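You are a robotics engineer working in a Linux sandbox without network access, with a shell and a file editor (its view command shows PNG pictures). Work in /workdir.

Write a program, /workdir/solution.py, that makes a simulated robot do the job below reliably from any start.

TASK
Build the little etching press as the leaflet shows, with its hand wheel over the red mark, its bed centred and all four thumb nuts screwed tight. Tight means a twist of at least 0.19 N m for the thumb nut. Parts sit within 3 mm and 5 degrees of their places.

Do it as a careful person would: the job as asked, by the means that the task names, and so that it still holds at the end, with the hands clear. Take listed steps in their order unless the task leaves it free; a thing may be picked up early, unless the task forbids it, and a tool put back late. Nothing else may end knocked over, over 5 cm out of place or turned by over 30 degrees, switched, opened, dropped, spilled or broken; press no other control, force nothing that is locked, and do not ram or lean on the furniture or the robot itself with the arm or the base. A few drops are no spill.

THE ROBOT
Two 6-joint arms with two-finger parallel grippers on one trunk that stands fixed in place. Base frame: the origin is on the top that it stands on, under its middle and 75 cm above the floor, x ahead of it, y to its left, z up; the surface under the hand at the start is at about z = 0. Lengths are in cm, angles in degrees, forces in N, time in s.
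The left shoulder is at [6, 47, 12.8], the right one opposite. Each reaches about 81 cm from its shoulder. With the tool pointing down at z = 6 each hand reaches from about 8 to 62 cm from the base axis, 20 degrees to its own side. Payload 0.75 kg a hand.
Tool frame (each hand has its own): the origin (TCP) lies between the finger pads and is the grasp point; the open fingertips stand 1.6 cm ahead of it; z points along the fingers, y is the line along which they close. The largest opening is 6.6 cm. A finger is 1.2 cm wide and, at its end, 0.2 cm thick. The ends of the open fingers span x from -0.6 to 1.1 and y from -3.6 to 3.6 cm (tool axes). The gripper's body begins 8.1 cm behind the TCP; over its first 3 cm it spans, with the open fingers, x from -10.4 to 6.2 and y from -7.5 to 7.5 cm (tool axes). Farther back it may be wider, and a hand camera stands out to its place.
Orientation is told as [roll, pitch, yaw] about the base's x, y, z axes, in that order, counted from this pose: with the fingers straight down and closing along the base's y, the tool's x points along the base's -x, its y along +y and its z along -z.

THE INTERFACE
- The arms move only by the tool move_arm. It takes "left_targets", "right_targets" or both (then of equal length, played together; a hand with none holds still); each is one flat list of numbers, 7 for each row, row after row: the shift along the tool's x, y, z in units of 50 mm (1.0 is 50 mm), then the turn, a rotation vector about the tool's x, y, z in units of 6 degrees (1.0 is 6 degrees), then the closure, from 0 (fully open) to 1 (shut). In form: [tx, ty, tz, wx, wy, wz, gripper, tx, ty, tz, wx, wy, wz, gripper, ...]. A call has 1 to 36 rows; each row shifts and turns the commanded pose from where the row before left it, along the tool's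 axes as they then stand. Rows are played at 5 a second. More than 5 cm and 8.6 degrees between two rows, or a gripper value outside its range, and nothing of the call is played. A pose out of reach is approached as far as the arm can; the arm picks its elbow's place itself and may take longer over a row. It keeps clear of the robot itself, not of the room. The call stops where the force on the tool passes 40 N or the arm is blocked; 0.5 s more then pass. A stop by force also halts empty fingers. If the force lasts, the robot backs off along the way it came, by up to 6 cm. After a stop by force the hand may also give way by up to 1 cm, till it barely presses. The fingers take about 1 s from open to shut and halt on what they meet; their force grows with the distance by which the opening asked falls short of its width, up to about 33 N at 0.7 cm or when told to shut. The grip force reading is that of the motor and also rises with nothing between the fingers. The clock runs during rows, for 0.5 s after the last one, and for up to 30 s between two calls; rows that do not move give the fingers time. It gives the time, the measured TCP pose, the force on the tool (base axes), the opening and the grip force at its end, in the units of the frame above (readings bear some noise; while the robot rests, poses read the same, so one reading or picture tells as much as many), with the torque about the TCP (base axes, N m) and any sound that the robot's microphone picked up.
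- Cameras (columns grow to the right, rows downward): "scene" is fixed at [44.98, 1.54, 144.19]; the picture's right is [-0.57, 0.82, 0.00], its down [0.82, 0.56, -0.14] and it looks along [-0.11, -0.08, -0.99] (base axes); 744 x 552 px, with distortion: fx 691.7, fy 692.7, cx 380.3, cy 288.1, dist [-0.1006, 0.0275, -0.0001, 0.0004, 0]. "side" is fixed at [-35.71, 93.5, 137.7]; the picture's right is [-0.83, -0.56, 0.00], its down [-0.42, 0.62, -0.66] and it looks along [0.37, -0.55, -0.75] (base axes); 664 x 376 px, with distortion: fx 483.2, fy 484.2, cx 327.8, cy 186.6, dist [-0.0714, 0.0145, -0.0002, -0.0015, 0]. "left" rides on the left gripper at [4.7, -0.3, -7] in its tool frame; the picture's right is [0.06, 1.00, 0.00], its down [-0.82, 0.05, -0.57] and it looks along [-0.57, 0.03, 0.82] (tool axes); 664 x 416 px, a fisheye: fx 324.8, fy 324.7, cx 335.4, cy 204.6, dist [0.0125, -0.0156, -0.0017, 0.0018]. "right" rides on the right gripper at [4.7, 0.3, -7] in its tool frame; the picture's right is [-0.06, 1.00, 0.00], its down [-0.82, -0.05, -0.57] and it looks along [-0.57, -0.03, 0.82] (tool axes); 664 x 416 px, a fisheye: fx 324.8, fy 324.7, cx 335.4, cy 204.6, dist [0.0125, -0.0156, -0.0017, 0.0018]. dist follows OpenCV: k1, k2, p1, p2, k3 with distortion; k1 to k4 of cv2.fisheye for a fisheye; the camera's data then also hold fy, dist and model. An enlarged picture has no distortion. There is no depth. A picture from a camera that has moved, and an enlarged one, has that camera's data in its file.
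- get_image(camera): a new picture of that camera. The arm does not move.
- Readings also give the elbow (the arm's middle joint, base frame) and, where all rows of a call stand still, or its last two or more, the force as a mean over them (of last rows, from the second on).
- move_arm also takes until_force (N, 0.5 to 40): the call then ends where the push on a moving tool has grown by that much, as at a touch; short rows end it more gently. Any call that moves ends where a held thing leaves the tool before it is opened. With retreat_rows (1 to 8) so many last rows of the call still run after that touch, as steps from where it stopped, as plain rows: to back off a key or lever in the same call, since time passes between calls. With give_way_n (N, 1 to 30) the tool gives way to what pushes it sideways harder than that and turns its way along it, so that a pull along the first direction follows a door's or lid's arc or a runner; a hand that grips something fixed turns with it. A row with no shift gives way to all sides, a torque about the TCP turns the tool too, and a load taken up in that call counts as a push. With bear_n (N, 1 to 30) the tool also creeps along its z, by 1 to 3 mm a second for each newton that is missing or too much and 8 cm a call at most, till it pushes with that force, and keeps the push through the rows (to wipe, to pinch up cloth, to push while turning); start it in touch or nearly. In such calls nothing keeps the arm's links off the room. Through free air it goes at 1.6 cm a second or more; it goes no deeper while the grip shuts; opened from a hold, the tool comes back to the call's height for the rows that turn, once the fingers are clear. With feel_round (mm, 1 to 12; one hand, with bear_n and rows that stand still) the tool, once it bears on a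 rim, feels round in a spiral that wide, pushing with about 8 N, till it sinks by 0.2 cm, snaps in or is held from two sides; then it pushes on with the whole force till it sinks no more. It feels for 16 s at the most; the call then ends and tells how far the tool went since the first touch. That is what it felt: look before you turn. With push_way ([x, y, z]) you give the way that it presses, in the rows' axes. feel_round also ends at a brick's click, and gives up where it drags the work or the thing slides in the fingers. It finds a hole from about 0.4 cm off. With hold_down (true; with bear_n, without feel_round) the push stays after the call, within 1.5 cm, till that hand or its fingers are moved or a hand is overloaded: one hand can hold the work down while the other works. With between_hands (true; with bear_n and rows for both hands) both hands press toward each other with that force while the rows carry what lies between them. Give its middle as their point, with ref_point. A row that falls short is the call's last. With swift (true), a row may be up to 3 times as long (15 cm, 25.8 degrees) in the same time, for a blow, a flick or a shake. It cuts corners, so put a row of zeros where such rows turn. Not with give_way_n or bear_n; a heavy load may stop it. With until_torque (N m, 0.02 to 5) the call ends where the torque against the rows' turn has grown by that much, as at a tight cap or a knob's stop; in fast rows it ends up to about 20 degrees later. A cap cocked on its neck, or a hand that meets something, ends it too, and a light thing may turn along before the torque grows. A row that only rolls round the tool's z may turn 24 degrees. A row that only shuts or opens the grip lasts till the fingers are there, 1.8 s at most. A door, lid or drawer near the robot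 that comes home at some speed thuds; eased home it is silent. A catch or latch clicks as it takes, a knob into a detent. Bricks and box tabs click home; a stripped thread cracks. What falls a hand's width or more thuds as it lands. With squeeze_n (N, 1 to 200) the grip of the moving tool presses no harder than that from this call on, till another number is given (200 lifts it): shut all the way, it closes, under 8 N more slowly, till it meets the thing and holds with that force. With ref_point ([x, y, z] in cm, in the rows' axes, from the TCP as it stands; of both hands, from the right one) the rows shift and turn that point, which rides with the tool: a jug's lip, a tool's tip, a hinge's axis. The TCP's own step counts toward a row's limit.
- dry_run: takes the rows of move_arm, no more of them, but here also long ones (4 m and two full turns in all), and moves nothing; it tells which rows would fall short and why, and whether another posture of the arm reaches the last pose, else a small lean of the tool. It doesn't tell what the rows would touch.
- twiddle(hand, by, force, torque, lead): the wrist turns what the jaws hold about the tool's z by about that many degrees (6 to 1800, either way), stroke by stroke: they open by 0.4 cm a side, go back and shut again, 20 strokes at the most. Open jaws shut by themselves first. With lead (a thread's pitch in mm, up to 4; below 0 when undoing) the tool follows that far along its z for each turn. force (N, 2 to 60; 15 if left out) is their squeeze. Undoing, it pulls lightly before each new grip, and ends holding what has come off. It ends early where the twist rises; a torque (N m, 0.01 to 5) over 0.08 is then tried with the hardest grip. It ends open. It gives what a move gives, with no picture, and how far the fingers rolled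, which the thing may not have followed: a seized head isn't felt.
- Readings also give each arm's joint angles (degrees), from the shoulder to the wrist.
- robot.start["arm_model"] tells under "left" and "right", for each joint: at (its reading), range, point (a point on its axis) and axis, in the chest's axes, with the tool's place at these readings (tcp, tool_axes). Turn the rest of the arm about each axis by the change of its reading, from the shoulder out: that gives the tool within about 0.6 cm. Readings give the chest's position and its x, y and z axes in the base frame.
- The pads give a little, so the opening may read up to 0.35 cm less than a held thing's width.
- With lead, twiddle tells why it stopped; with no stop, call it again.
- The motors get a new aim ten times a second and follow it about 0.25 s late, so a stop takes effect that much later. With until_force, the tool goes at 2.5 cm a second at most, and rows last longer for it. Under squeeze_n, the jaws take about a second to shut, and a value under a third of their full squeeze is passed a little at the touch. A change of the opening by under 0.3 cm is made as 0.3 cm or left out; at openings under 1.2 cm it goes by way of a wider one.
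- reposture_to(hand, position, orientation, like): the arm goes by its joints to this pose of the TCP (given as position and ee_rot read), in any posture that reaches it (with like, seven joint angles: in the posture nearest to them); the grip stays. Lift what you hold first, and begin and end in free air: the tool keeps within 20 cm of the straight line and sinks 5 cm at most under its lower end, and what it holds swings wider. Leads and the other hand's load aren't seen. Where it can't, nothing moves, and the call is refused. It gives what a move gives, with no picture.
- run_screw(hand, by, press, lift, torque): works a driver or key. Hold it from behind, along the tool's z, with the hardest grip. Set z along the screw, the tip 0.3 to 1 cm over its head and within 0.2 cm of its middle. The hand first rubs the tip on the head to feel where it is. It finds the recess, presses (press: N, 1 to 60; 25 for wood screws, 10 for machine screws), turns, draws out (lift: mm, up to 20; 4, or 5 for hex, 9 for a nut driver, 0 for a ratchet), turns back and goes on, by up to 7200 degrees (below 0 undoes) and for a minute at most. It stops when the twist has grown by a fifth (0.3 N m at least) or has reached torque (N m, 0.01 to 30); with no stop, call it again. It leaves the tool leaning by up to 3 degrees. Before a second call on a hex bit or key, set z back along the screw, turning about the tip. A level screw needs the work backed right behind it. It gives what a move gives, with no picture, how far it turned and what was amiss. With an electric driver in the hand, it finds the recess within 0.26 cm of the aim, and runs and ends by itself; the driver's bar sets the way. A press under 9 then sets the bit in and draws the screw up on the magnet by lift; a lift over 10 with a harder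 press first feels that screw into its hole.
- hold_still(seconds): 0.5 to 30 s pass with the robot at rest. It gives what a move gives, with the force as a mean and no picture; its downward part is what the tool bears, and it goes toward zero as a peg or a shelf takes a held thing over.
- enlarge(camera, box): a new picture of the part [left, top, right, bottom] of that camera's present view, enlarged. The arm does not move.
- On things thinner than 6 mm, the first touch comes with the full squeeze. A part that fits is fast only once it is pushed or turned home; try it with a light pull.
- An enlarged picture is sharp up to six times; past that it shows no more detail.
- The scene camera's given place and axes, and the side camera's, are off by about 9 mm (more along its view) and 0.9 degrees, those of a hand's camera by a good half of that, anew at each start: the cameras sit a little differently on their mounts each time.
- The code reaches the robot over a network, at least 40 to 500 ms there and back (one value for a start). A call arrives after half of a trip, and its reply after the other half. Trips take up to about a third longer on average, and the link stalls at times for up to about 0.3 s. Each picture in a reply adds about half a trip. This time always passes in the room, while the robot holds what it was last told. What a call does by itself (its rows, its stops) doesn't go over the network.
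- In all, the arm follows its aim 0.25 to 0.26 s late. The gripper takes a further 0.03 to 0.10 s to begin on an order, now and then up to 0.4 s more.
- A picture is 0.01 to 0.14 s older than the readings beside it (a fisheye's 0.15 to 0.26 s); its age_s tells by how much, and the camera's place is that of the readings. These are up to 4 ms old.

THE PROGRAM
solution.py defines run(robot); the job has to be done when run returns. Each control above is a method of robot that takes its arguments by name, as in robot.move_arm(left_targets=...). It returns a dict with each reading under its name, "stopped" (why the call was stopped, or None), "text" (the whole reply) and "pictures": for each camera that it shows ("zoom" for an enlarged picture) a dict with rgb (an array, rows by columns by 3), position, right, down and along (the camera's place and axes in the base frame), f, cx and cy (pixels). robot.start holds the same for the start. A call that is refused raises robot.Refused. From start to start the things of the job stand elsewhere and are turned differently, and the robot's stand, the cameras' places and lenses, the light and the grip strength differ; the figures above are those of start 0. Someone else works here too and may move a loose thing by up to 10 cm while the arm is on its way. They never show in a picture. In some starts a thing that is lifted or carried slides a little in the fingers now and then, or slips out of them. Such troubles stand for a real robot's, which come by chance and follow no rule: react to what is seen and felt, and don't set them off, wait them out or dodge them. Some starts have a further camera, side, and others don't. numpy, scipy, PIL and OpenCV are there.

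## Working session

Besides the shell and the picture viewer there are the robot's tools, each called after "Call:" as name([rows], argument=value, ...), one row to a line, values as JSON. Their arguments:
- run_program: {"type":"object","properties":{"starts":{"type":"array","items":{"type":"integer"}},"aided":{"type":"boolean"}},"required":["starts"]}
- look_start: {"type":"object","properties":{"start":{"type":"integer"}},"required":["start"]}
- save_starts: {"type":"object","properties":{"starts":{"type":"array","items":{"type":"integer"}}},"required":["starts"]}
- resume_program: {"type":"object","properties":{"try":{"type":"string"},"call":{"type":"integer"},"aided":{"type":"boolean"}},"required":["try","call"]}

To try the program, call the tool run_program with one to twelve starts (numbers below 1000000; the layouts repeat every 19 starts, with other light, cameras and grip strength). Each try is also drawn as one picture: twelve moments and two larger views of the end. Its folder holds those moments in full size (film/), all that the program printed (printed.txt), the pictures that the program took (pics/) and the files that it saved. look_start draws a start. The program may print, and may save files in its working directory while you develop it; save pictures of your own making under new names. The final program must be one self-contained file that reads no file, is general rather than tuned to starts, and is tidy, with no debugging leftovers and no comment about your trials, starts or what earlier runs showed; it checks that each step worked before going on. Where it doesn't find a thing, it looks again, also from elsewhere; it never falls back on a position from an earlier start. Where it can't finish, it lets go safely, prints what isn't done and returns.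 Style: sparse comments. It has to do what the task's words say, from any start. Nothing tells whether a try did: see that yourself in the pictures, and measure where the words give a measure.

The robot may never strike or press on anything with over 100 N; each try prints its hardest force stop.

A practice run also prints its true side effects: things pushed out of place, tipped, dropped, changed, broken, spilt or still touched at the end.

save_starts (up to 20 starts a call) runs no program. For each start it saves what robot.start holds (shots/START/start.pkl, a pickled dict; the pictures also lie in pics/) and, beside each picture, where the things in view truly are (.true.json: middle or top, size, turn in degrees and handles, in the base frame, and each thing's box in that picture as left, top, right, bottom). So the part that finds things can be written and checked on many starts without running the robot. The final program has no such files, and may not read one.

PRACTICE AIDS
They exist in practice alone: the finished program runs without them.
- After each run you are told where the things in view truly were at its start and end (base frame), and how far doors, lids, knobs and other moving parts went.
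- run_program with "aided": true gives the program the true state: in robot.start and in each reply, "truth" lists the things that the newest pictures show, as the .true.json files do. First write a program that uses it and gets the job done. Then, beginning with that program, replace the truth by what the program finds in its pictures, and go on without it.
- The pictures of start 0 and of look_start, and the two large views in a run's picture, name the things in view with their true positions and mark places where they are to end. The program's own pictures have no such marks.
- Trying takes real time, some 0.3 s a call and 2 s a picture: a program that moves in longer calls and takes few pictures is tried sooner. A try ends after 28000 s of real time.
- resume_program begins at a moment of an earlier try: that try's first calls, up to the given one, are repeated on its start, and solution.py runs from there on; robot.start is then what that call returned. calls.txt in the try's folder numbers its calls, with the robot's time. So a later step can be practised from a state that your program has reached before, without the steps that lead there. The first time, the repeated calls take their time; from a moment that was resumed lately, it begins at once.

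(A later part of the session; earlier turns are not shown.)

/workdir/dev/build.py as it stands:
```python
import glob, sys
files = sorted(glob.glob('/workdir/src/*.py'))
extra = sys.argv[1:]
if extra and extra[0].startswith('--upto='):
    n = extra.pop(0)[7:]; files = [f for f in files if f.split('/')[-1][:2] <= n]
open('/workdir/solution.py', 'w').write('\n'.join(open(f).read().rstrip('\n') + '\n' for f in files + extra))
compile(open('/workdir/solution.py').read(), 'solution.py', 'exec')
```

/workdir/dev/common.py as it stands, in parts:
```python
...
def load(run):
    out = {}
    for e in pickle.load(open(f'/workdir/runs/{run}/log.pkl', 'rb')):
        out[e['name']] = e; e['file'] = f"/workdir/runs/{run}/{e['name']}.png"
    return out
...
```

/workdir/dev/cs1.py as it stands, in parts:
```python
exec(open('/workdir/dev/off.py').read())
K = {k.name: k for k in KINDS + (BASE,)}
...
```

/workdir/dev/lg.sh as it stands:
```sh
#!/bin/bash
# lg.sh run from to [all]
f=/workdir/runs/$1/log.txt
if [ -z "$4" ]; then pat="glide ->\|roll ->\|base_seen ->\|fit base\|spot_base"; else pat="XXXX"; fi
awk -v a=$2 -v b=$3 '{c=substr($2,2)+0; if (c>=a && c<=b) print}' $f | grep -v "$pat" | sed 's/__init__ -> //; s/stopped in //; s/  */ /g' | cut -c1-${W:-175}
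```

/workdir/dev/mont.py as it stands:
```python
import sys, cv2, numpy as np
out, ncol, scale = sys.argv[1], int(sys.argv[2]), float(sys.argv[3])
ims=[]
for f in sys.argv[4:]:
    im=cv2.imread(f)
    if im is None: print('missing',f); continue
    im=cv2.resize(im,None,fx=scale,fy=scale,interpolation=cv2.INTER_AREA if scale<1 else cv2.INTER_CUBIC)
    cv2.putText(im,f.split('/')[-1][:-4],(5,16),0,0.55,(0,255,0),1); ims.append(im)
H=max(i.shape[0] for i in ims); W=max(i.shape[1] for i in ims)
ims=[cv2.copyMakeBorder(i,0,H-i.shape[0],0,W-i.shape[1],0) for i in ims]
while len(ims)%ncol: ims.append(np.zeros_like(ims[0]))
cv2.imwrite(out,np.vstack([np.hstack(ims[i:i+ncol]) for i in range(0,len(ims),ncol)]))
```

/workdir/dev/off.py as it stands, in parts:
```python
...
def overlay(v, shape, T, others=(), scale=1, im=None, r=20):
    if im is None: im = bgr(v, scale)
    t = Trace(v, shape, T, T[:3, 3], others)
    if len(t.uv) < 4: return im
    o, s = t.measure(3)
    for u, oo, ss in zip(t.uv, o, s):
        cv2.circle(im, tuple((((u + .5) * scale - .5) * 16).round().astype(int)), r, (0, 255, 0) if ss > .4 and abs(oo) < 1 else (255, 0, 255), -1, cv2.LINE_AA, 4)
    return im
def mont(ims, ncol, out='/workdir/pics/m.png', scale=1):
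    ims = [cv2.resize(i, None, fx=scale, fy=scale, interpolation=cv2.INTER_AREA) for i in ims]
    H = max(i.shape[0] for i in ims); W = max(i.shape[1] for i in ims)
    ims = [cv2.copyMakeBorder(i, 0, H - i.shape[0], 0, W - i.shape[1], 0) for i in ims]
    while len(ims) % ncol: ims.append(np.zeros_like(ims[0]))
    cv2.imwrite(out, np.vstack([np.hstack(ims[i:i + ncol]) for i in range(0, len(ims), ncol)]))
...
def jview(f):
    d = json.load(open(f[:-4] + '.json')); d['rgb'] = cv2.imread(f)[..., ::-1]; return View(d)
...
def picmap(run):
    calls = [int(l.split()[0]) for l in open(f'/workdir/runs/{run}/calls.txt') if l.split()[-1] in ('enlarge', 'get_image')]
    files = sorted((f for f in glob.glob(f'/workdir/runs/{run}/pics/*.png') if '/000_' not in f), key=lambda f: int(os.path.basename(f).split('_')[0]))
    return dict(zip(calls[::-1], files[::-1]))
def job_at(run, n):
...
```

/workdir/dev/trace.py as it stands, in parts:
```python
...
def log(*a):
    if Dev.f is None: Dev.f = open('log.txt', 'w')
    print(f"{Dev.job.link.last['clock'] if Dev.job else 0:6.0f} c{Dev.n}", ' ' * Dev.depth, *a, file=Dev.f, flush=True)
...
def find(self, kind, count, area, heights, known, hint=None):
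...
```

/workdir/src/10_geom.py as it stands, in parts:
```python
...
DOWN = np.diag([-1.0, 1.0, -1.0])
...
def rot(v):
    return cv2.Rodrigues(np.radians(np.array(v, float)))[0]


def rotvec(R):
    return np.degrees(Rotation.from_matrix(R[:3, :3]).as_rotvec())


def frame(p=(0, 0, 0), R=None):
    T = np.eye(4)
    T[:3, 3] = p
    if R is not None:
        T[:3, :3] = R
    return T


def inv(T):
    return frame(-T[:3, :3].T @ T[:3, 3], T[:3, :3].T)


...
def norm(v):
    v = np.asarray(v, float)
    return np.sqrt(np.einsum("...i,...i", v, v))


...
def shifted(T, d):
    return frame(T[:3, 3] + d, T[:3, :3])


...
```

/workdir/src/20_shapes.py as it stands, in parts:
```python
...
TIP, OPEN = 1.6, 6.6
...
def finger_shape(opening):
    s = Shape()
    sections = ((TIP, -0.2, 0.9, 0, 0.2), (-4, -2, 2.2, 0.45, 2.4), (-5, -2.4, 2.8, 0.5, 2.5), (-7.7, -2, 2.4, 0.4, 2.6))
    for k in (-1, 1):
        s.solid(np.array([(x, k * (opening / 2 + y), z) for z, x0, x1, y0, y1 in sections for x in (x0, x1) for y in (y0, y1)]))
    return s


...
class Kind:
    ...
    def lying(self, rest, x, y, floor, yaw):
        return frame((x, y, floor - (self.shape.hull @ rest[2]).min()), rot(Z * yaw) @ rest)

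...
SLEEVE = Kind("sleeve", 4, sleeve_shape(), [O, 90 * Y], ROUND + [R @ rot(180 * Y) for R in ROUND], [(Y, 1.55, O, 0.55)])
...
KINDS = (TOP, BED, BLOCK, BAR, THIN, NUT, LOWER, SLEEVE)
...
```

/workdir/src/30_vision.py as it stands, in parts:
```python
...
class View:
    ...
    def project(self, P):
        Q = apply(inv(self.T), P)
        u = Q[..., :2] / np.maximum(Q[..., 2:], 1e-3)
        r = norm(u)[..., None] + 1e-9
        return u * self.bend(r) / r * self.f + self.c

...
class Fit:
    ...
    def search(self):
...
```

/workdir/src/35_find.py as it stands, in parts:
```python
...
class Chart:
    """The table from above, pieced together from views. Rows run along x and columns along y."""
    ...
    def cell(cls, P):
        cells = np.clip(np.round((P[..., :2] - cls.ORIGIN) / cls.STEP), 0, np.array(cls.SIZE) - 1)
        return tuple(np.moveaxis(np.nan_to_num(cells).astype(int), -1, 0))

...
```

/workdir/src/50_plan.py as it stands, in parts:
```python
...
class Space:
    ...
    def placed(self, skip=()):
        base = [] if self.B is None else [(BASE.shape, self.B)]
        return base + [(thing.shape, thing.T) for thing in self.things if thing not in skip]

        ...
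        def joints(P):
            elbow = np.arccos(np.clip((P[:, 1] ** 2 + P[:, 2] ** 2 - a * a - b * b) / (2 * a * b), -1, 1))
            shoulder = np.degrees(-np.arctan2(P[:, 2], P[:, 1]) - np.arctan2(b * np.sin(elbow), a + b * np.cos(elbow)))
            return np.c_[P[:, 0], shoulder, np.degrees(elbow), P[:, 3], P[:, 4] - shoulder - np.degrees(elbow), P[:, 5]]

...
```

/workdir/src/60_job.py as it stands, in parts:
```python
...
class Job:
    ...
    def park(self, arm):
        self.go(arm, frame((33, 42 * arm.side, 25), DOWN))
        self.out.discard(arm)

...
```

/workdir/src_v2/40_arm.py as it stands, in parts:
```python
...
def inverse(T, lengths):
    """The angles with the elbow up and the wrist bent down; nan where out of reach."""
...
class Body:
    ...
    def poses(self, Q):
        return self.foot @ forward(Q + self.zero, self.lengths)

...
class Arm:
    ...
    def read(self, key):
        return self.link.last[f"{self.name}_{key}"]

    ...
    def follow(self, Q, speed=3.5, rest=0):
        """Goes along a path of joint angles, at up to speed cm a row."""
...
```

View /workdir/pics/m.png

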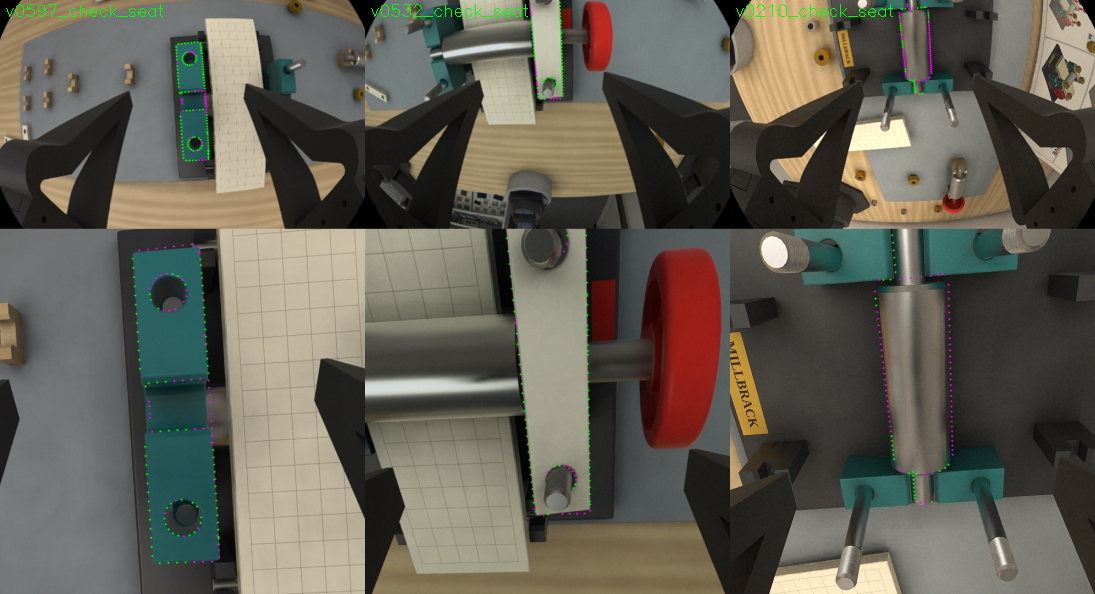

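```bash
cd /workdir && W=210 dev/lg.sh 018_start17 325 400 | grep -v "survey\|glide" | head -34; W=210 dev/lg.sh 018_start6 118 146 | head -20; ls runs/018_start17/v03[2-9]* runs/018_start6/v01[23]*
```

```text
 574 c325 fit sleeve 0.73 n70 d[-0.02 0.02 -0.01 0. -0.05 -0. ] s-0 all 0.73
 574 c325 check_seat -> SEATED [0. 0. 0.] TRUE [-0.1 0. 0. ] t0
 574 c325 fill ======== sleeve [-3. 5. 3.7] cpu64 MB296
 574 c325 plan 2.0 right (19.9,-38.1,0.7) l9 e131 r0.05 o3.2 | right (29.4,-1.3,5.7) l9 e51 r0.10 o2.5
 581 c330 search SEARCH sleeve [ 19.87 -38.1 0. ]
 592 c337 find sleeve next 0.48 | 0.41 [ 49.71 -29.48 1.81] yaw99 tilt88.6
 592 c337 fit sleeve 0.46 n106 d[ 0.31 0.17 0.08 -0.22 -3.26 -4.19] s-0 all 0.25 0.46 0.42 0.18 0.38 0.30 0.18 0.18 0.36 0.31 0.10 0.19 0.07 0.23
 592 c337 refind -> [ 19.87 -38.1 0.7 ] yaw-0 tilt0.0 TRUE [-0.2 -0.1 0. ] t90
 592 c337 plan 14.5 right (50.9,-29.2,0.8) l0 e66 r0.00 o3.2 | right (14.0,0.0,0.8) l0 e68 r0.00 o2.5 | left (14.0,0.0,0.8) l54 e105 r0.09 o2.5 | left (29.4,-1.3,5.7) l36 e58 r0.10 o2.5
 602 c342 search SEARCH sleeve [ 50.9 -29.23 0. ]
 614 c349 find sleeve next 0.55
 665 c378 find sleeve next 0.53 | 0.48 [ 19.91 -38.27 0.79] yaw-98 tilt90.0
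 665 c378 fit sleeve 0.38 n73 d[ 0.04 0.02 -0.03 0.02 -0.39 -2.73] s0 all 0.22 0.38 0.36 0.18 0.24 0.19 0.10 0.29 0.16 0.07 0.14 0.10 0.08 0.23
 665 c378 refind -> [ 50.9 -29.23 0.79] yaw-97 tilt90.0 TRUE [-0.1 -0.1 -0.1] t90
 665 c378 plan 10.3 right (49.7,-29.5,1.8) l55 e77 r0.00 o3.2 | right (29.4,-1.3,5.7) l36 e67 r0.10 o2.5
 682 c384 fit sleeve 0.65 n105 d[-0. 0.02 -0.01 0. -0.02 -1.7 ] s-1 all 0.31 0.27 0.48 0.64 0.30 0.25 0.20 0.27 0.24 0.31 0.28 0.44 0.61 0.33
 682 c384 refind -> [ 50.91 -29.28 0.79] yaw-19 tilt90.0 TRUE [-0.1 -0. -0.1] t90
 682 c384 plan 11.6 right (19.9,-38.3,0.8) l45 e107 r0.10 o3.2 | right (29.4,-1.3,5.7) l45 e71 r0.10 o2.5
 694 c389 fit sleeve 0.59 n150 d[-0.06 -0.04 -0.06 0. 0.01 40.28] s-1 all 0.17 0.46 0.57 0.24 0.31 0.36 0.24 0.32 0.28 0.59 0.56 0.25 0.38 0.38
 694 c389 refind -> [ 19.92 -38.29 0.78] yaw11 tilt90.0 TRUE [-0.2 0.1 -0.1] t90
 694 c389 plan 11.2 right (19.9,-38.3,0.8) l45 e107 r0.10 o3.2 | right (29.4,-1.3,5.7) l45 e71 r0.10 o2.5
 694 c389 pick right (19.9,-38.3,0.8) l45 e107 r0.10 o3.2
 705 c394 pick -> ok w1.39
 705 c394 plan 7.2 right (29.4,-1.3,5.7) l45 e71 r0.10 o2.5
 712 c398 fit sleeve 0.64 n94 d[ 0.04 -0.02 -0.09 0.41 -0.15 -0.02] s0 all 0.64
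 712 c398 inspect -> True held [0.32 0.02 1.2 ] w1.39
 712 c398 plan 6.7 right (29.4,-1.3,5.7) l45 e71 r0.10 o2.5
 712 c398 insert right (29.4,-1.3,5.7) l45 e71 r0.10 o2.5
 225 c119 fit bearing block 0.70 n233 d[-0. 0.01 0.01 0.16 -0.09 0.58] s0 all 0.70
 225 c119 inspect -> True held [0.44 0.01 0.7 ] w1.75
 225 c119 plan 5.7 left (14.0,0.0,1.5) l0 e69 r0.00 o2.7 | right (14.0,0.0,1.5) l0 e70 r0.00 o2.7 | right (33.9,-6.3,3.5) l0 e53 r0.10 o2.7
 225 c119 put_down left (14.0,0.0,1.5) l0 e69 r0.00 o2.7
 232 c124 plan 2.1 right (14.0,-0.1,1.5) l0 e69 r0.00 o3.4 | right (33.9,-6.3,3.5) l0 e53 r0.10 o2.7
 243 c130 search SEARCH bearing block [13.96 -0.07 0. ]
 256 c137 survey -> 2
 256 c137 find bearing block next 0.44 | 0.53 [16.71 5.08 1.45] yaw161 tilt0.6
 256 c137 fit bearing block 0.00 n287 d[ 0.02 -0.01 0. 0. -0. -0.03] s0 all 0.00
 256 c137 refind -> [13.96 -0.07 1.52] yaw-0 tilt0.2
 256 c137 plan 2.1 right (16.7,5.1,1.5) l1 e48 r0.00 o3.4 | right (33.9,-6.3,3.5) l0 e53 r0.10 o2.7
 268 c143 fit bearing block 0.82 n284 d[-0.06 -0.03 -0.14 -0.19 -1.12 3.26] s0 all 0.82 0.80 0.40 0.39 0.35 0.36 0.35 0.34 0.44 0.40 0.28 0.22 0.28 0.24
 268 c143 fit notch 0.76 n14 d[-0.01 0. -0.01 -0. -0.01 0. ] s0 all 0.76
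 268 c143 refind -> [16.77 5.12 1.47] yaw161 tilt0.0 TRUE [-0. 0. 0.] t0
 268 c143 plan 1.7 right (16.8,5.1,1.5) l0 e49 r0.00 o3.4 | right (33.9,-6.3,3.5) l0 e53 r0.10 o2.7
 268 c143 pick right (16.8,5.1,1.5) l0 e49 r0.00 o3.4
runs/018_start17/v0325_base_seen.jpg
runs/018_start17/v0325_base_seen.pkl
runs/018_start17/v0325_check_seat.jpg
runs/018_start17/v0325_check_seat.pkl
runs/018_start17/v0337_refind.jpg
runs/018_start17/v0337_refind.pkl
runs/018_start17/v0378_refind.jpg
runs/018_start17/v0378_refind.pkl
runs/018_start17/v0384_refind.jpg
runs/018_start17/v0384_refind.pkl
runs/018_start17/v0389_refind.jpg
runs/018_start17/v0389_refind.pkl
runs/018_start17/v0398_base_seen.jpg
runs/018_start17/v0398_base_seen.pkl
runs/018_start17/v0398_inspect.jpg
runs/018_start17/v0398_inspect.pkl
runs/018_start6/v0137_refind.jpg
runs/018_start6/v0137_refind.pkl
```

```bash
cd /workdir && cat > dev/t2.py <<'EOF'
exec(open('/workdir/dev/off.py').read())
run = '018_start17'; pm = picmap(run)
job = job_at(run, 325); sp = job.space; arm = job.arms[1]
def views_at(calls):
    out = []
    for c in calls:
        v = jview(pm[c]); v.q = inverse(shifted(v.T @ inv(arm.body.stated), -arm.shoulder), arm.lengths)[0]
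        v.T = arm.body.poses(v.q)[0] @ arm.body.camera; v.blind = [(finger_shape(OPEN), inv(arm.body.camera))]; out.append(v)
    return out
ims = []
for calls, near in (((329, 330), (19.9, -38.1)), ((341, 342), (50.9, -29.2)), ((383, 384), (50.9, -29.2)), ((388, 389), (19.9, -38.1))):
    views = views_at(calls)
    thing = min(sp.things, key=lambda t: norm(t.T[:2, 3] - near))
    area = norm(Chart.grid - thing.T[:3, 3] * [1, 1, 0]) < 3.5
    for i in range(3):
        fits = Chart(views).find(SLEEVE, 1, area, sp.heights, sp.placed([thing]), thing.T)
        print(calls, [(round(f.score, 2), f.count, f.T[:3, 3], f.T[:3, 2]) for f in fits])
    im = overlay(views[1], SLEEVE.shape, fits[0].T if fits else thing.T)
    u = views[1].project(thing.T[:3, 3]).astype(int).clip(130, 530)
    ims.append(im[u[1] - 130:u[1] + 130, u[0] - 130:u[0] + 130])
mont(ims, 4)
EOF
python3 dev/t2.py
```

```text
(329, 330) [(0.42, 111, array([ 19.89, -38.23,   0.8 ]), array([ 1.  , -0.07, -0.  ]))]
(329, 330) [(0.42, 111, array([ 19.89, -38.23,   0.8 ]), array([ 1.  , -0.07, -0.  ]))]
(329, 330) [(0.42, 111, array([ 19.89, -38.23,   0.8 ]), array([ 1.  , -0.07, -0.  ]))]
(341, 342) [(0.46, 155, array([ 50.91, -29.23,   0.79]), array([1.  , 0.04, 0.  ]))]
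(341, 342) [(0.45, 155, array([ 50.91, -29.23,   0.79]), array([1.  , 0.04, 0.  ]))]
(341, 342) [(0.46, 155, array([ 50.91, -29.23,   0.79]), array([1.  , 0.04, 0.  ]))]
(383, 384) [(0.64, 102, array([ 50.93, -29.3 ,   0.79]), array([1.  , 0.04, 0.  ]))]
(383, 384) [(0.64, 106, array([ 50.94, -29.35,   0.82]), array([1.  , 0.04, 0.  ]))]
(383, 384) [(0.64, 102, array([ 50.93, -29.3 ,   0.79]), array([1.  , 0.04, 0.  ]))]
(388, 389) [(0.59, 148, array([ 19.86, -38.13,   0.71]), array([-1.  ,  0.08, -0.  ]))]
(388, 389) [(0.59, 148, array([ 19.86, -38.13,   0.71]), array([ 1.  , -0.08,  0.  ]))]
(388, 389) [(0.59, 148, array([ 19.86, -38.13,   0.71]), array([ 1.  , -0.08,  0.  ]))]
```

View /workdir/pics/m.png

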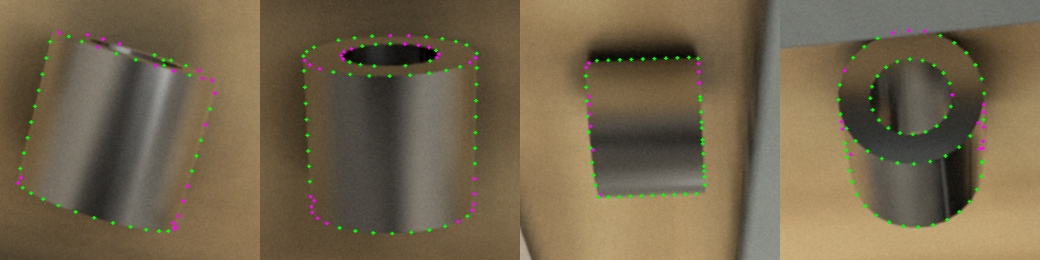

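```bash
cd /workdir && cat >> dev/off.py <<'EOF'
def views_at(job, pm, calls):
    out = []
    for c in calls:
        v = jview(pm[c]); arm = job.arms[int(v.T[1, 3] < 0) if False else LAST[0]]
        v.q = inverse(shifted(v.T @ inv(arm.body.stated), -arm.shoulder), arm.lengths)[0]
        v.T = arm.body.poses(v.q)[0] @ arm.body.camera; v.blind = [(finger_shape(OPEN), inv(arm.body.camera))]; out.append(v)
    return out
def study_at(job, pm, n):
    LAST[0] = int('right' in pm[n - 1]); return views_at(job, pm, (n - 1, n))
LAST = [0]
def job_before(run, n): return job_at(run, max(c for c in (int(g[-8:-4]) for g in glob.glob(f'/workdir/runs/{run}/ck*.pkl')) if c <= n))
EOF
cat > dev/t3.py <<'EOF'
exec(open('/workdir/dev/off.py').read())
from multiprocessing import Pool
K = {k.name: k for k in KINDS}
def one(run):
    pm = picmap(run); out = []
    for l in open(f'/workdir/runs/{run}/log.txt'):
        m = re.search(r' c(\d+) +search SEARCH ([a-z ]+) \[(.*)\]', l)
        if not m: continue
        n = int(m[1]); p = np.array(m[3].split(), float); kind = K[m[2]]
        if n not in pm or 'zoom' not in pm[n]: continue
        job = job_before(run, n); sp = job.space
        views = study_at(job, pm, n)
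        area = norm(Chart.grid - p) < 3.5
        others = [(s, T) for s, T in sp.placed() if norm(T[:2, 3] - p[:2]) > 1.5]
        fits = Chart(views).find(kind, 1, area, sp.heights, others, kind.lying(np.eye(3), *p[:2], sp.heights[Chart.cell(p)], 0))
        out.append(f'{kind.name[:3]} {n} ({p[0]:.0f},{p[1]:.0f}) ' + ''.join(f'{f.score:.2f}/{f.count} d{norm(f.T[:2, 3] - p[:2]):.1f}' for f in fits))
    return run + ' ' + ' | '.join(out)
with Pool(2) as p:
    for r in p.imap(one, ['018_start17', '018_start6', '018_start13', '018_start3']): print(r)
EOF
time python3 dev/t3.py
```

```text
018_start17 sle 330 (20,-38) 0.42/111 d0.1 | sle 342 (51,-29) 0.45/155 d0.0 | sle 436 (35,-11)  | sle 566 (54,10)  | sle 664 (54,14) 0.47/83 d3.9 | sle 791 (36,-11)  | sle 858 (22,34)  | sle 962 (55,13)  | sle 1058 (22,34)  | sle 1163 (23,-7)  | sle 1230 (33,-15)  | sle 1355 (22,-14)  | sle 1484 (22,-21)  | sle 1612 (35,-15)  | sle 1738 (22,27) 0.36/164 d0.1 | sle 1837 (22,-14)  | sle 1849 (51,-12)  | sle 1945 (22,-11) 0.53/49 d4.1 | sle 2069 (0,7)  | sle 2166 (34,-15)  | sle 2294 (22,-7)  | sle 2428 (56,12)  | sle 2466 (42,-15)  | sle 2563 (22,26) 0.40/158 d0.3 | sle 2604 (0,-7) 0.32/162 d5.5 | sle 2731 (40,-15)  | sle 2951 (39,-15)  | sle 3082 (43,-14)  | sle 3210 (62,14)  | sle 3305 (56,16) 0.38/107 d1.4 | sle 3314 (59,14) 0.53/63 d3.6 | sle 3410 (25,-15)  | sle 3485 (56,11)  | sle 3583 (22,-15) 0.54/42 d2.7 | sle 3653 (26,-16)  | sle 3786 (56,11)  | sle 3804 (32,-15)  | sle 3873 (59,15) 0.39/111 d2.8 | sle 3915 (56,11)  | sle 4011 (31,-15)  | sle 4138 (22,-18)  | sle 4272 (-8,-6)  | sle 4282 (1,9)  | sle 4320 (0,-7)  | sle 4416 (38,-15)  | sle 4540 (22,28)  | sle 4652 (39,-41) 0.42/79 d1.3
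018_start6 bea 130 (14,-0)  | sle 352 (7,-35) 0.74/79 d0.5 | sle 457 (39,11) 0.38/157 d1.0 | sle 555 (55,24) 0.36/113 d0.1 | sle 564 (55,23) 0.46/86 d3.0 | sle 661 (24,-17) 0.41/104 d1.2 | sle 759 (23,-8) 0.47/107 d0.2 | sle 857 (23,-8)  | sle 924 (24,-18) 0.40/108 d0.6 | sle 1022 (24,-16) 0.38/106 d2.5 | sle 1120 (42,-35) 0.75/47 d0.1 | sle 1219 (45,5)  | sle 1289 (49,10)  | sle 1301 (20,-8) 
018_start13 low 202 (28,-1)  | low 332 (46,-12) 0.43/230 d0.4 | low 467 (47,7) 0.54/201 d0.2 | low 490 (47,12) 0.30/214 d1.0 | low 600 (47,6) 0.36/171 d3.0 | low 650 (47,-1) 0.36/220 d0.3 | low 778 (24,-10)  | low 907 (22,-11) 0.34/192 d1.3 | low 1167 (47,-20) 0.36/235 d0.6 | low 1293 (46,-2) 0.30/202 d3.2 | low 1388 (35,-41)  | low 1603 (23,-10) 0.37/168 d2.6 | low 1936 (9,-58)  | low 2029 (18,-3) 0.31/202 d0.4 | low 2242 (46,-6) 0.30/183 d3.6 | low 2257 (56,-18) 0.42/246 d5.1 | low 2352 (21,-10)  | low 2450 (24,-11) 0.32/200 d2.2 | low 2578 (21,-11) 
018_start3 low 220 (32,-1)  | low 406 (51,1)  | low 506 (13,52)  | low 722 (38,-9)  | low 789 (35,-10) 0.37/211 d3.6 | low 885 (35,-10) 0.37/266 d0.7 | low 894 (32,-10)  | low 1231 (23,-14)  | low 1337 (62,-22) 0.33/162 d2.5
real	1m0.931s
user	1m44.883s
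sys	0m0.584s
```

```bash
cd /workdir && python3 dev/mont.py pics/m.png 2 0.8 $(for s in 17 6 13 3; do ls runs/018_start$s/chart*.jpg | head -1; done)
```

```text
(no output)
```

View /workdir/pics/m.png

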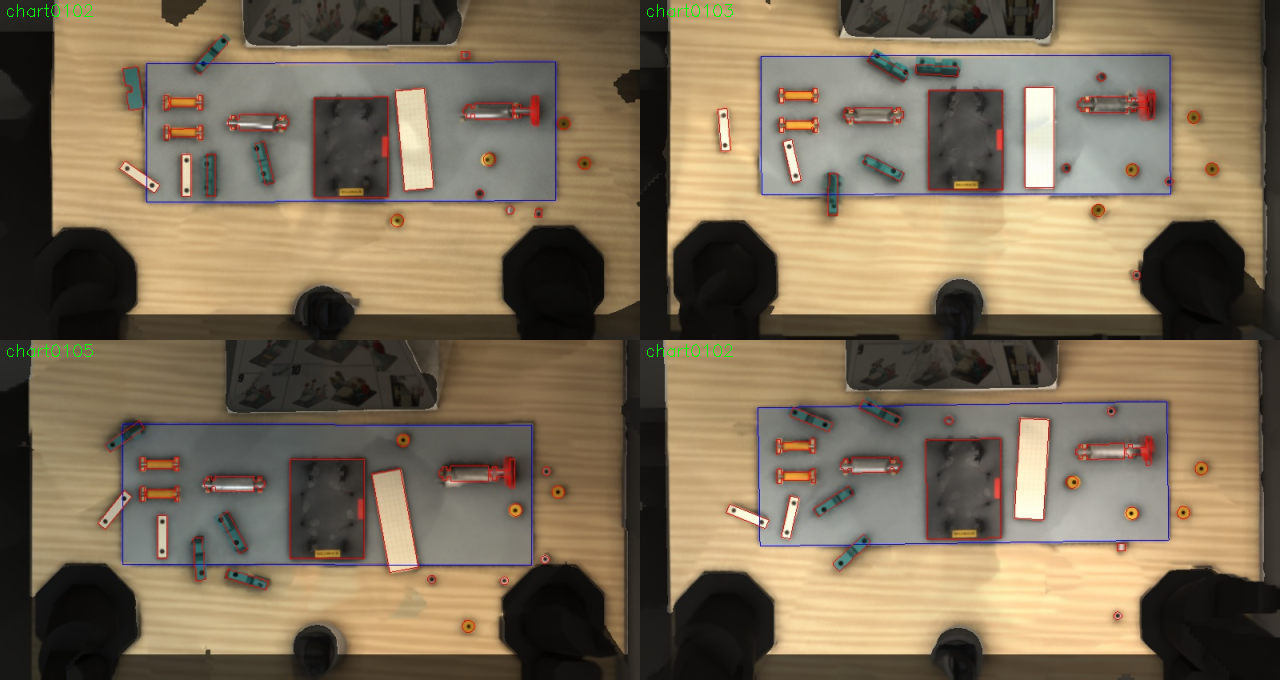

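```bash
cd /workdir && cat dev/p_dry.py dev/dry4.py; ls runs | grep -v "^01[78]" | tr '\n' ' '
```

```text
def run(robot):
    job = Job(robot); arm = job.arms[1]; job.park(job.arms[0]); out = []
    def dry(poses, c):
        rows, last = [], arm.order
        for P in poses:
            step = inv(last) @ P; rows += [*step[:3, 3] / 5, *rotvec(step) / 6, c]; last = P
        return robot.dry_run(right_targets=[float(v) for v in rows])
    for spin in (0, 20, 45, 70, 90, 120, 150, 175, -20, -45, -90, -135, -160):
        az = RNG.uniform(-10, 90)
        at = lambda r, z: arm.shoulder * [1, 1, 0] + rot(Z * az) @ [r, 0, z]
        arm.follow(arm.body.joints(frame(at(28, 22), rot(Z * az) @ rot(Z * spin) @ DOWN)))
        for i in range(45):
            az2 = az + RNG.uniform(-10, 10); lean = RNG.choice([0, 9, 18, 27, 36, 45, -9]); z = RNG.choice([0.8, 1.5, 2.2, 3, 5, 8, 14]); c = RNG.choice([0, 0.5, 0.65])
            R = rot(Z * az2) @ rot(Y * lean) @ rot(X * RNG.uniform(-8, 8)) @ rot(Z * (spin + RNG.uniform(-4, 4))) @ DOWN
            poses = [frame(arm.shoulder * [1, 1, 0] + rot(Z * az2) @ [r, 0, z], R) for r in np.r_[24, np.arange(19, 8.7, -0.3)]]
            out.append((np.array(poses), c, dry(poses, c)['text']))
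    pickle.dump((out, arm.shoulder, arm.lengths), open('dry.pkl', 'wb'))
exec(open('/workdir/dev/off.py').read())
rows, sh, L = pickle.load(open('/workdir/dev/dry.pkl', 'rb'))
def margin(T):
    r = norm((T[:3, 3] - sh)[:2]); rad = unit((T[:3, 3] - sh) * [1, 1, 0]); s = -T[:3, 2] @ rad
    return r - (11.6 + 4.6 * abs(T[:3, 1] @ rad) + np.interp(s, (-0.2, 0.33, 0.7), (7.5, 0, -0.9)) * (T[2, 3] < 4) + (T[2, 3] >= 4) * 0), s
import collections
D = collections.defaultdict(list)
for poses, c, first, why in rows:
    if 'body' in why and first > 1:
        m, s = margin(poses[first]); T = poses[first]; rad = unit((T[:3, 3] - sh) * [1, 1, 0])
        D[round(T[2, 3], 1), round(np.degrees(np.arcsin(s)) / 9) * 9].append((round(m, 1), round(abs(T[:3, 1] @ rad), 1)))
for z in (0.8, 1.5, 2.2, 3, 5, 8, 14): print(z, *[f'| {l}: {min(D[z, l])[0]}..{max(D[z, l])}' for l in (-9, 0, 9, 18, 27, 36, 45) if D[z, l]])
002_start6 003_start8 004_start8 005_start14 005_start6 005_start8 006_start17 007_start14 007_start3 007_start6 007_start8 008_start17 008_start3 009_start14 009_start8 010_start0 010_start3 011_start0 011_start13 011_start17 011_start3 012_start13 013_start13 014_start20 014_start25 014_start27 014_start28 014_start30 014_start34 015_start3 016_start3 
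```

```bash
cd /workdir && cat > dev/p_dry2.py <<'EOF'
def run(robot):
    import pickle, re
    job = Job(robot); arm = job.arms[1]; job.park(job.arms[0]); out = []
    def dry(poses, c):
        rows, last = [], arm.order
        for P in poses:
            step = inv(last) @ P; rows += [*step[:3, 3] / 5, *rotvec(step) / 6, c]; last = P
        return robot.dry_run(right_targets=[float(v) for v in rows])
    for az, spin in ((86, 0), (86, 160), (8, 0), (40, 0), (40, -160)):
        at = lambda r, z: arm.shoulder * [1, 1, 0] + rot(Z * az) @ [r, 0, z]
        arm.follow(arm.body.joints(frame(at(28, 22), rot(Z * az) @ rot(Z * spin) @ DOWN)))
        for lean, side, z in itertools.product((18, 27, 36, 45, 54), (0, 8, 20), (1.3, 2.3)):
            R = rot(Z * (az + side)) @ rot(Y * lean) @ rot(Z * spin) @ DOWN
            poses = [frame(at(r, z), R) for r in np.r_[24, np.arange(14.5, 8.4, -0.18)]]
            out.append((az, spin, lean, side, z, np.array(poses), dry(poses, 0.52)['text']))
    pickle.dump((out, arm.shoulder, arm.lengths), open('dry.pkl', 'wb'))
EOF
python3 dev/build.py dev/p_dry2.py
```

```text
(no output)
```

Call:
run_program(starts=[6], aided=true)

```text
start 6: the program ran to its end; ended at 40 s after 158 calls; force stops 0; side effects: none; picture: runs/019_start6/film.png
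truly, at the start (base frame, cm): bearing block middle [27.3, 15.0, 2.3], turned -27.0 degrees; bearing block middle [22.0, 25.1, 2.3], turned -91.0 degrees; bearing block middle [46.8, 4.2, 2.3], turned -4.0 degrees; bearing block middle [47.4, 14.1, 2.3], turned -30.0 degrees; lower press roller middle [37.9, 17.0, 2.6], turned 180.0 degrees; thin bed roller middle [35.8, 32.0, 2.0], turned 180.0 degrees; thin bed roller middle [41.8, 32.0, 2.0], turned 180.0 degrees; spacer sleeve middle [27.2, -21.6, 1.5], turned 164.0 degrees; spacer sleeve middle [45.3, -28.6, 1.5], turned -125.0 degrees; spacer sleeve middle [24.5, -42.1, 1.5], turned 69.0 degrees; spacer sleeve middle [5.7, -35.6, 0.7], turned -35.0 degrees; press bed middle [33.3, -16.3, 1.4], turned -90.0 degrees; top press roller middle [39.9, -31.6, 3.9], turned -180.0 degrees; bridge bar middle [34.9, 46.8, 0.5], turned 95.0 degrees; bridge bar middle [28.7, 33.3, 1.3], turned 103.0 degrees; thumb nut middle [18.7, -27.9, 0.9], turned 106.0 degrees
truly, at the end (base frame, cm): bearing block middle [27.3, 15.0, 2.3], turned -27.0 degrees; bearing block middle [22.0, 25.1, 2.3], turned -91.0 degrees; bearing block middle [46.8, 4.2, 2.3], turned -4.0 degrees; bearing block middle [47.4, 14.1, 2.3], turned -30.0 degrees; lower press roller middle [37.9, 17.0, 2.6], turned 180.0 degrees; thin bed roller middle [35.8, 32.0, 2.0], turned 180.0 degrees; thin bed roller middle [41.8, 32.0, 2.0], turned 180.0 degrees; spacer sleeve middle [27.2, -21.6, 1.5], turned 164.0 degrees; spacer sleeve middle [45.3, -28.6, 1.5], turned -125.0 degrees; spacer sleeve middle [24.5, -42.1, 1.5], turned 69.0 degrees; spacer sleeve middle [5.7, -35.6, 0.7], turned -35.0 degrees; press bed middle [33.3, -16.3, 1.4], turned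 -90.0 degrees; top press roller middle [39.9, -31.6, 3.9], turned -180.0 degrees; bridge bar middle [34.9, 46.8, 0.5], turned 95.0 degrees; bridge bar middle [28.7, 33.3, 1.3], turned 103.0 degrees; thumb nut middle [18.7, -27.9, 0.9], turned 106.0 degrees
```

```bash
cd /workdir && cat > dev/dry5.py <<'EOF'
exec(open('/workdir/dev/off.py').read())
out, sh, L = pickle.load(open('/workdir/runs/019_start6/dry.pkl', 'rb'))
print(out[0][-1][:600])
R = {}
for az, spin, lean, side, z, poses, text in out:
    m = re.search(r'fall short[^\d]*(\d+)[^(]*\(row \d+: ([^)]*)', text)
    R[az, spin, lean, side, z] = (f"{norm((poses[int(m[1]) - 1][:3, 3] - sh)[:2]):5.1f}" + ('b' if 'body' in m[2] else '?')) if m else '  ok  '
for az, spin in ((86, 0), (86, 160), (8, 0), (40, 0), (40, -160)):
    for side in (0, 8, 20): print(az, spin, side, *['|' + R[az, spin, l, side, 1.3] + R[az, spin, l, side, 2.3] for l in (18, 27, 36, 45, 54)])
EOF
python3 dev/dry5.py
```

```text
right hand would fall short: row 19, 20, 21, 22, 23, 24, 25, 26, 27, 28, 29, 30, 31, 32, 33, 34, 35 (row 19: the arm would meet the robot's body; short by 0.4 cm and 0.0 degrees; no clear posture reaches the last pose from here)
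86 0 0 | 11.4b 11.4b | 11.1b 11.4b | 10.9b 11.4b | 10.5b 11.3b | 10.4b 11.3b
86 0 8 | 12.0b 12.0b | 11.6b 12.0b | 11.3b 11.6b | 11.1b 11.8b | 10.5b 11.4b
86 0 20 | 13.1b 13.1b | 12.5b 12.7b | 12.3b 12.7b | 12.0b 12.5b | 11.6b 12.5b
86 160 0 | 12.3b 12.3b | 11.6b 11.6b | 11.4b 11.6b | 11.1b 11.4b | 10.9b 11.4b
86 160 8 | 11.8b 11.8b | 11.1b 11.1b | 10.7b 10.9b | 10.7b 11.1b | 10.4b 10.9b
86 160 20 | 11.4b 11.4b | 10.9b 11.1b | 10.7b 11.1b | 10.2b 10.7b |  9.6b 10.5b
8 0 0 | 11.6b 11.8b | 11.3b 11.6b | 11.1b 11.6b | 10.9b 11.6b | 10.5b 11.6b
8 0 8 | 12.3b 12.3b | 11.8b 12.2b | 11.4b 12.0b | 11.4b 12.0b | 10.9b 11.8b
8 0 20 | 13.2b 13.2b | 12.7b 13.1b | 12.5b 12.9b | 12.2b 12.9b | 12.0b 12.9b
40 0 0 | 11.4b 11.6b | 11.1b 11.4b | 11.1b 11.4b | 10.7b 11.4b | 10.5b 11.4b
40 0 8 | 11.8b 11.8b | 11.4b 11.8b | 10.9b 11.6b | 10.9b 11.6b | 10.4b 11.4b
40 0 20 | 12.7b 12.7b | 12.3b 12.7b | 12.0b 12.5b | 11.6b 12.5b | 11.4b 12.5b
40 -160 0 | 12.9b 12.7b | 12.2b 12.3b | 12.0b 12.3b | 11.8b 12.3b | 11.6b 12.2b
40 -160 8 | 13.4b 13.4b | 12.7b 12.9b | 12.5b 12.7b | 12.3b 12.9b | 12.0b 12.7b
40 -160 20 | 14.5b 14.5b | 13.8b 13.8b | 13.4b 13.6b | 13.2b 13.6b | 13.1b 13.6b
```

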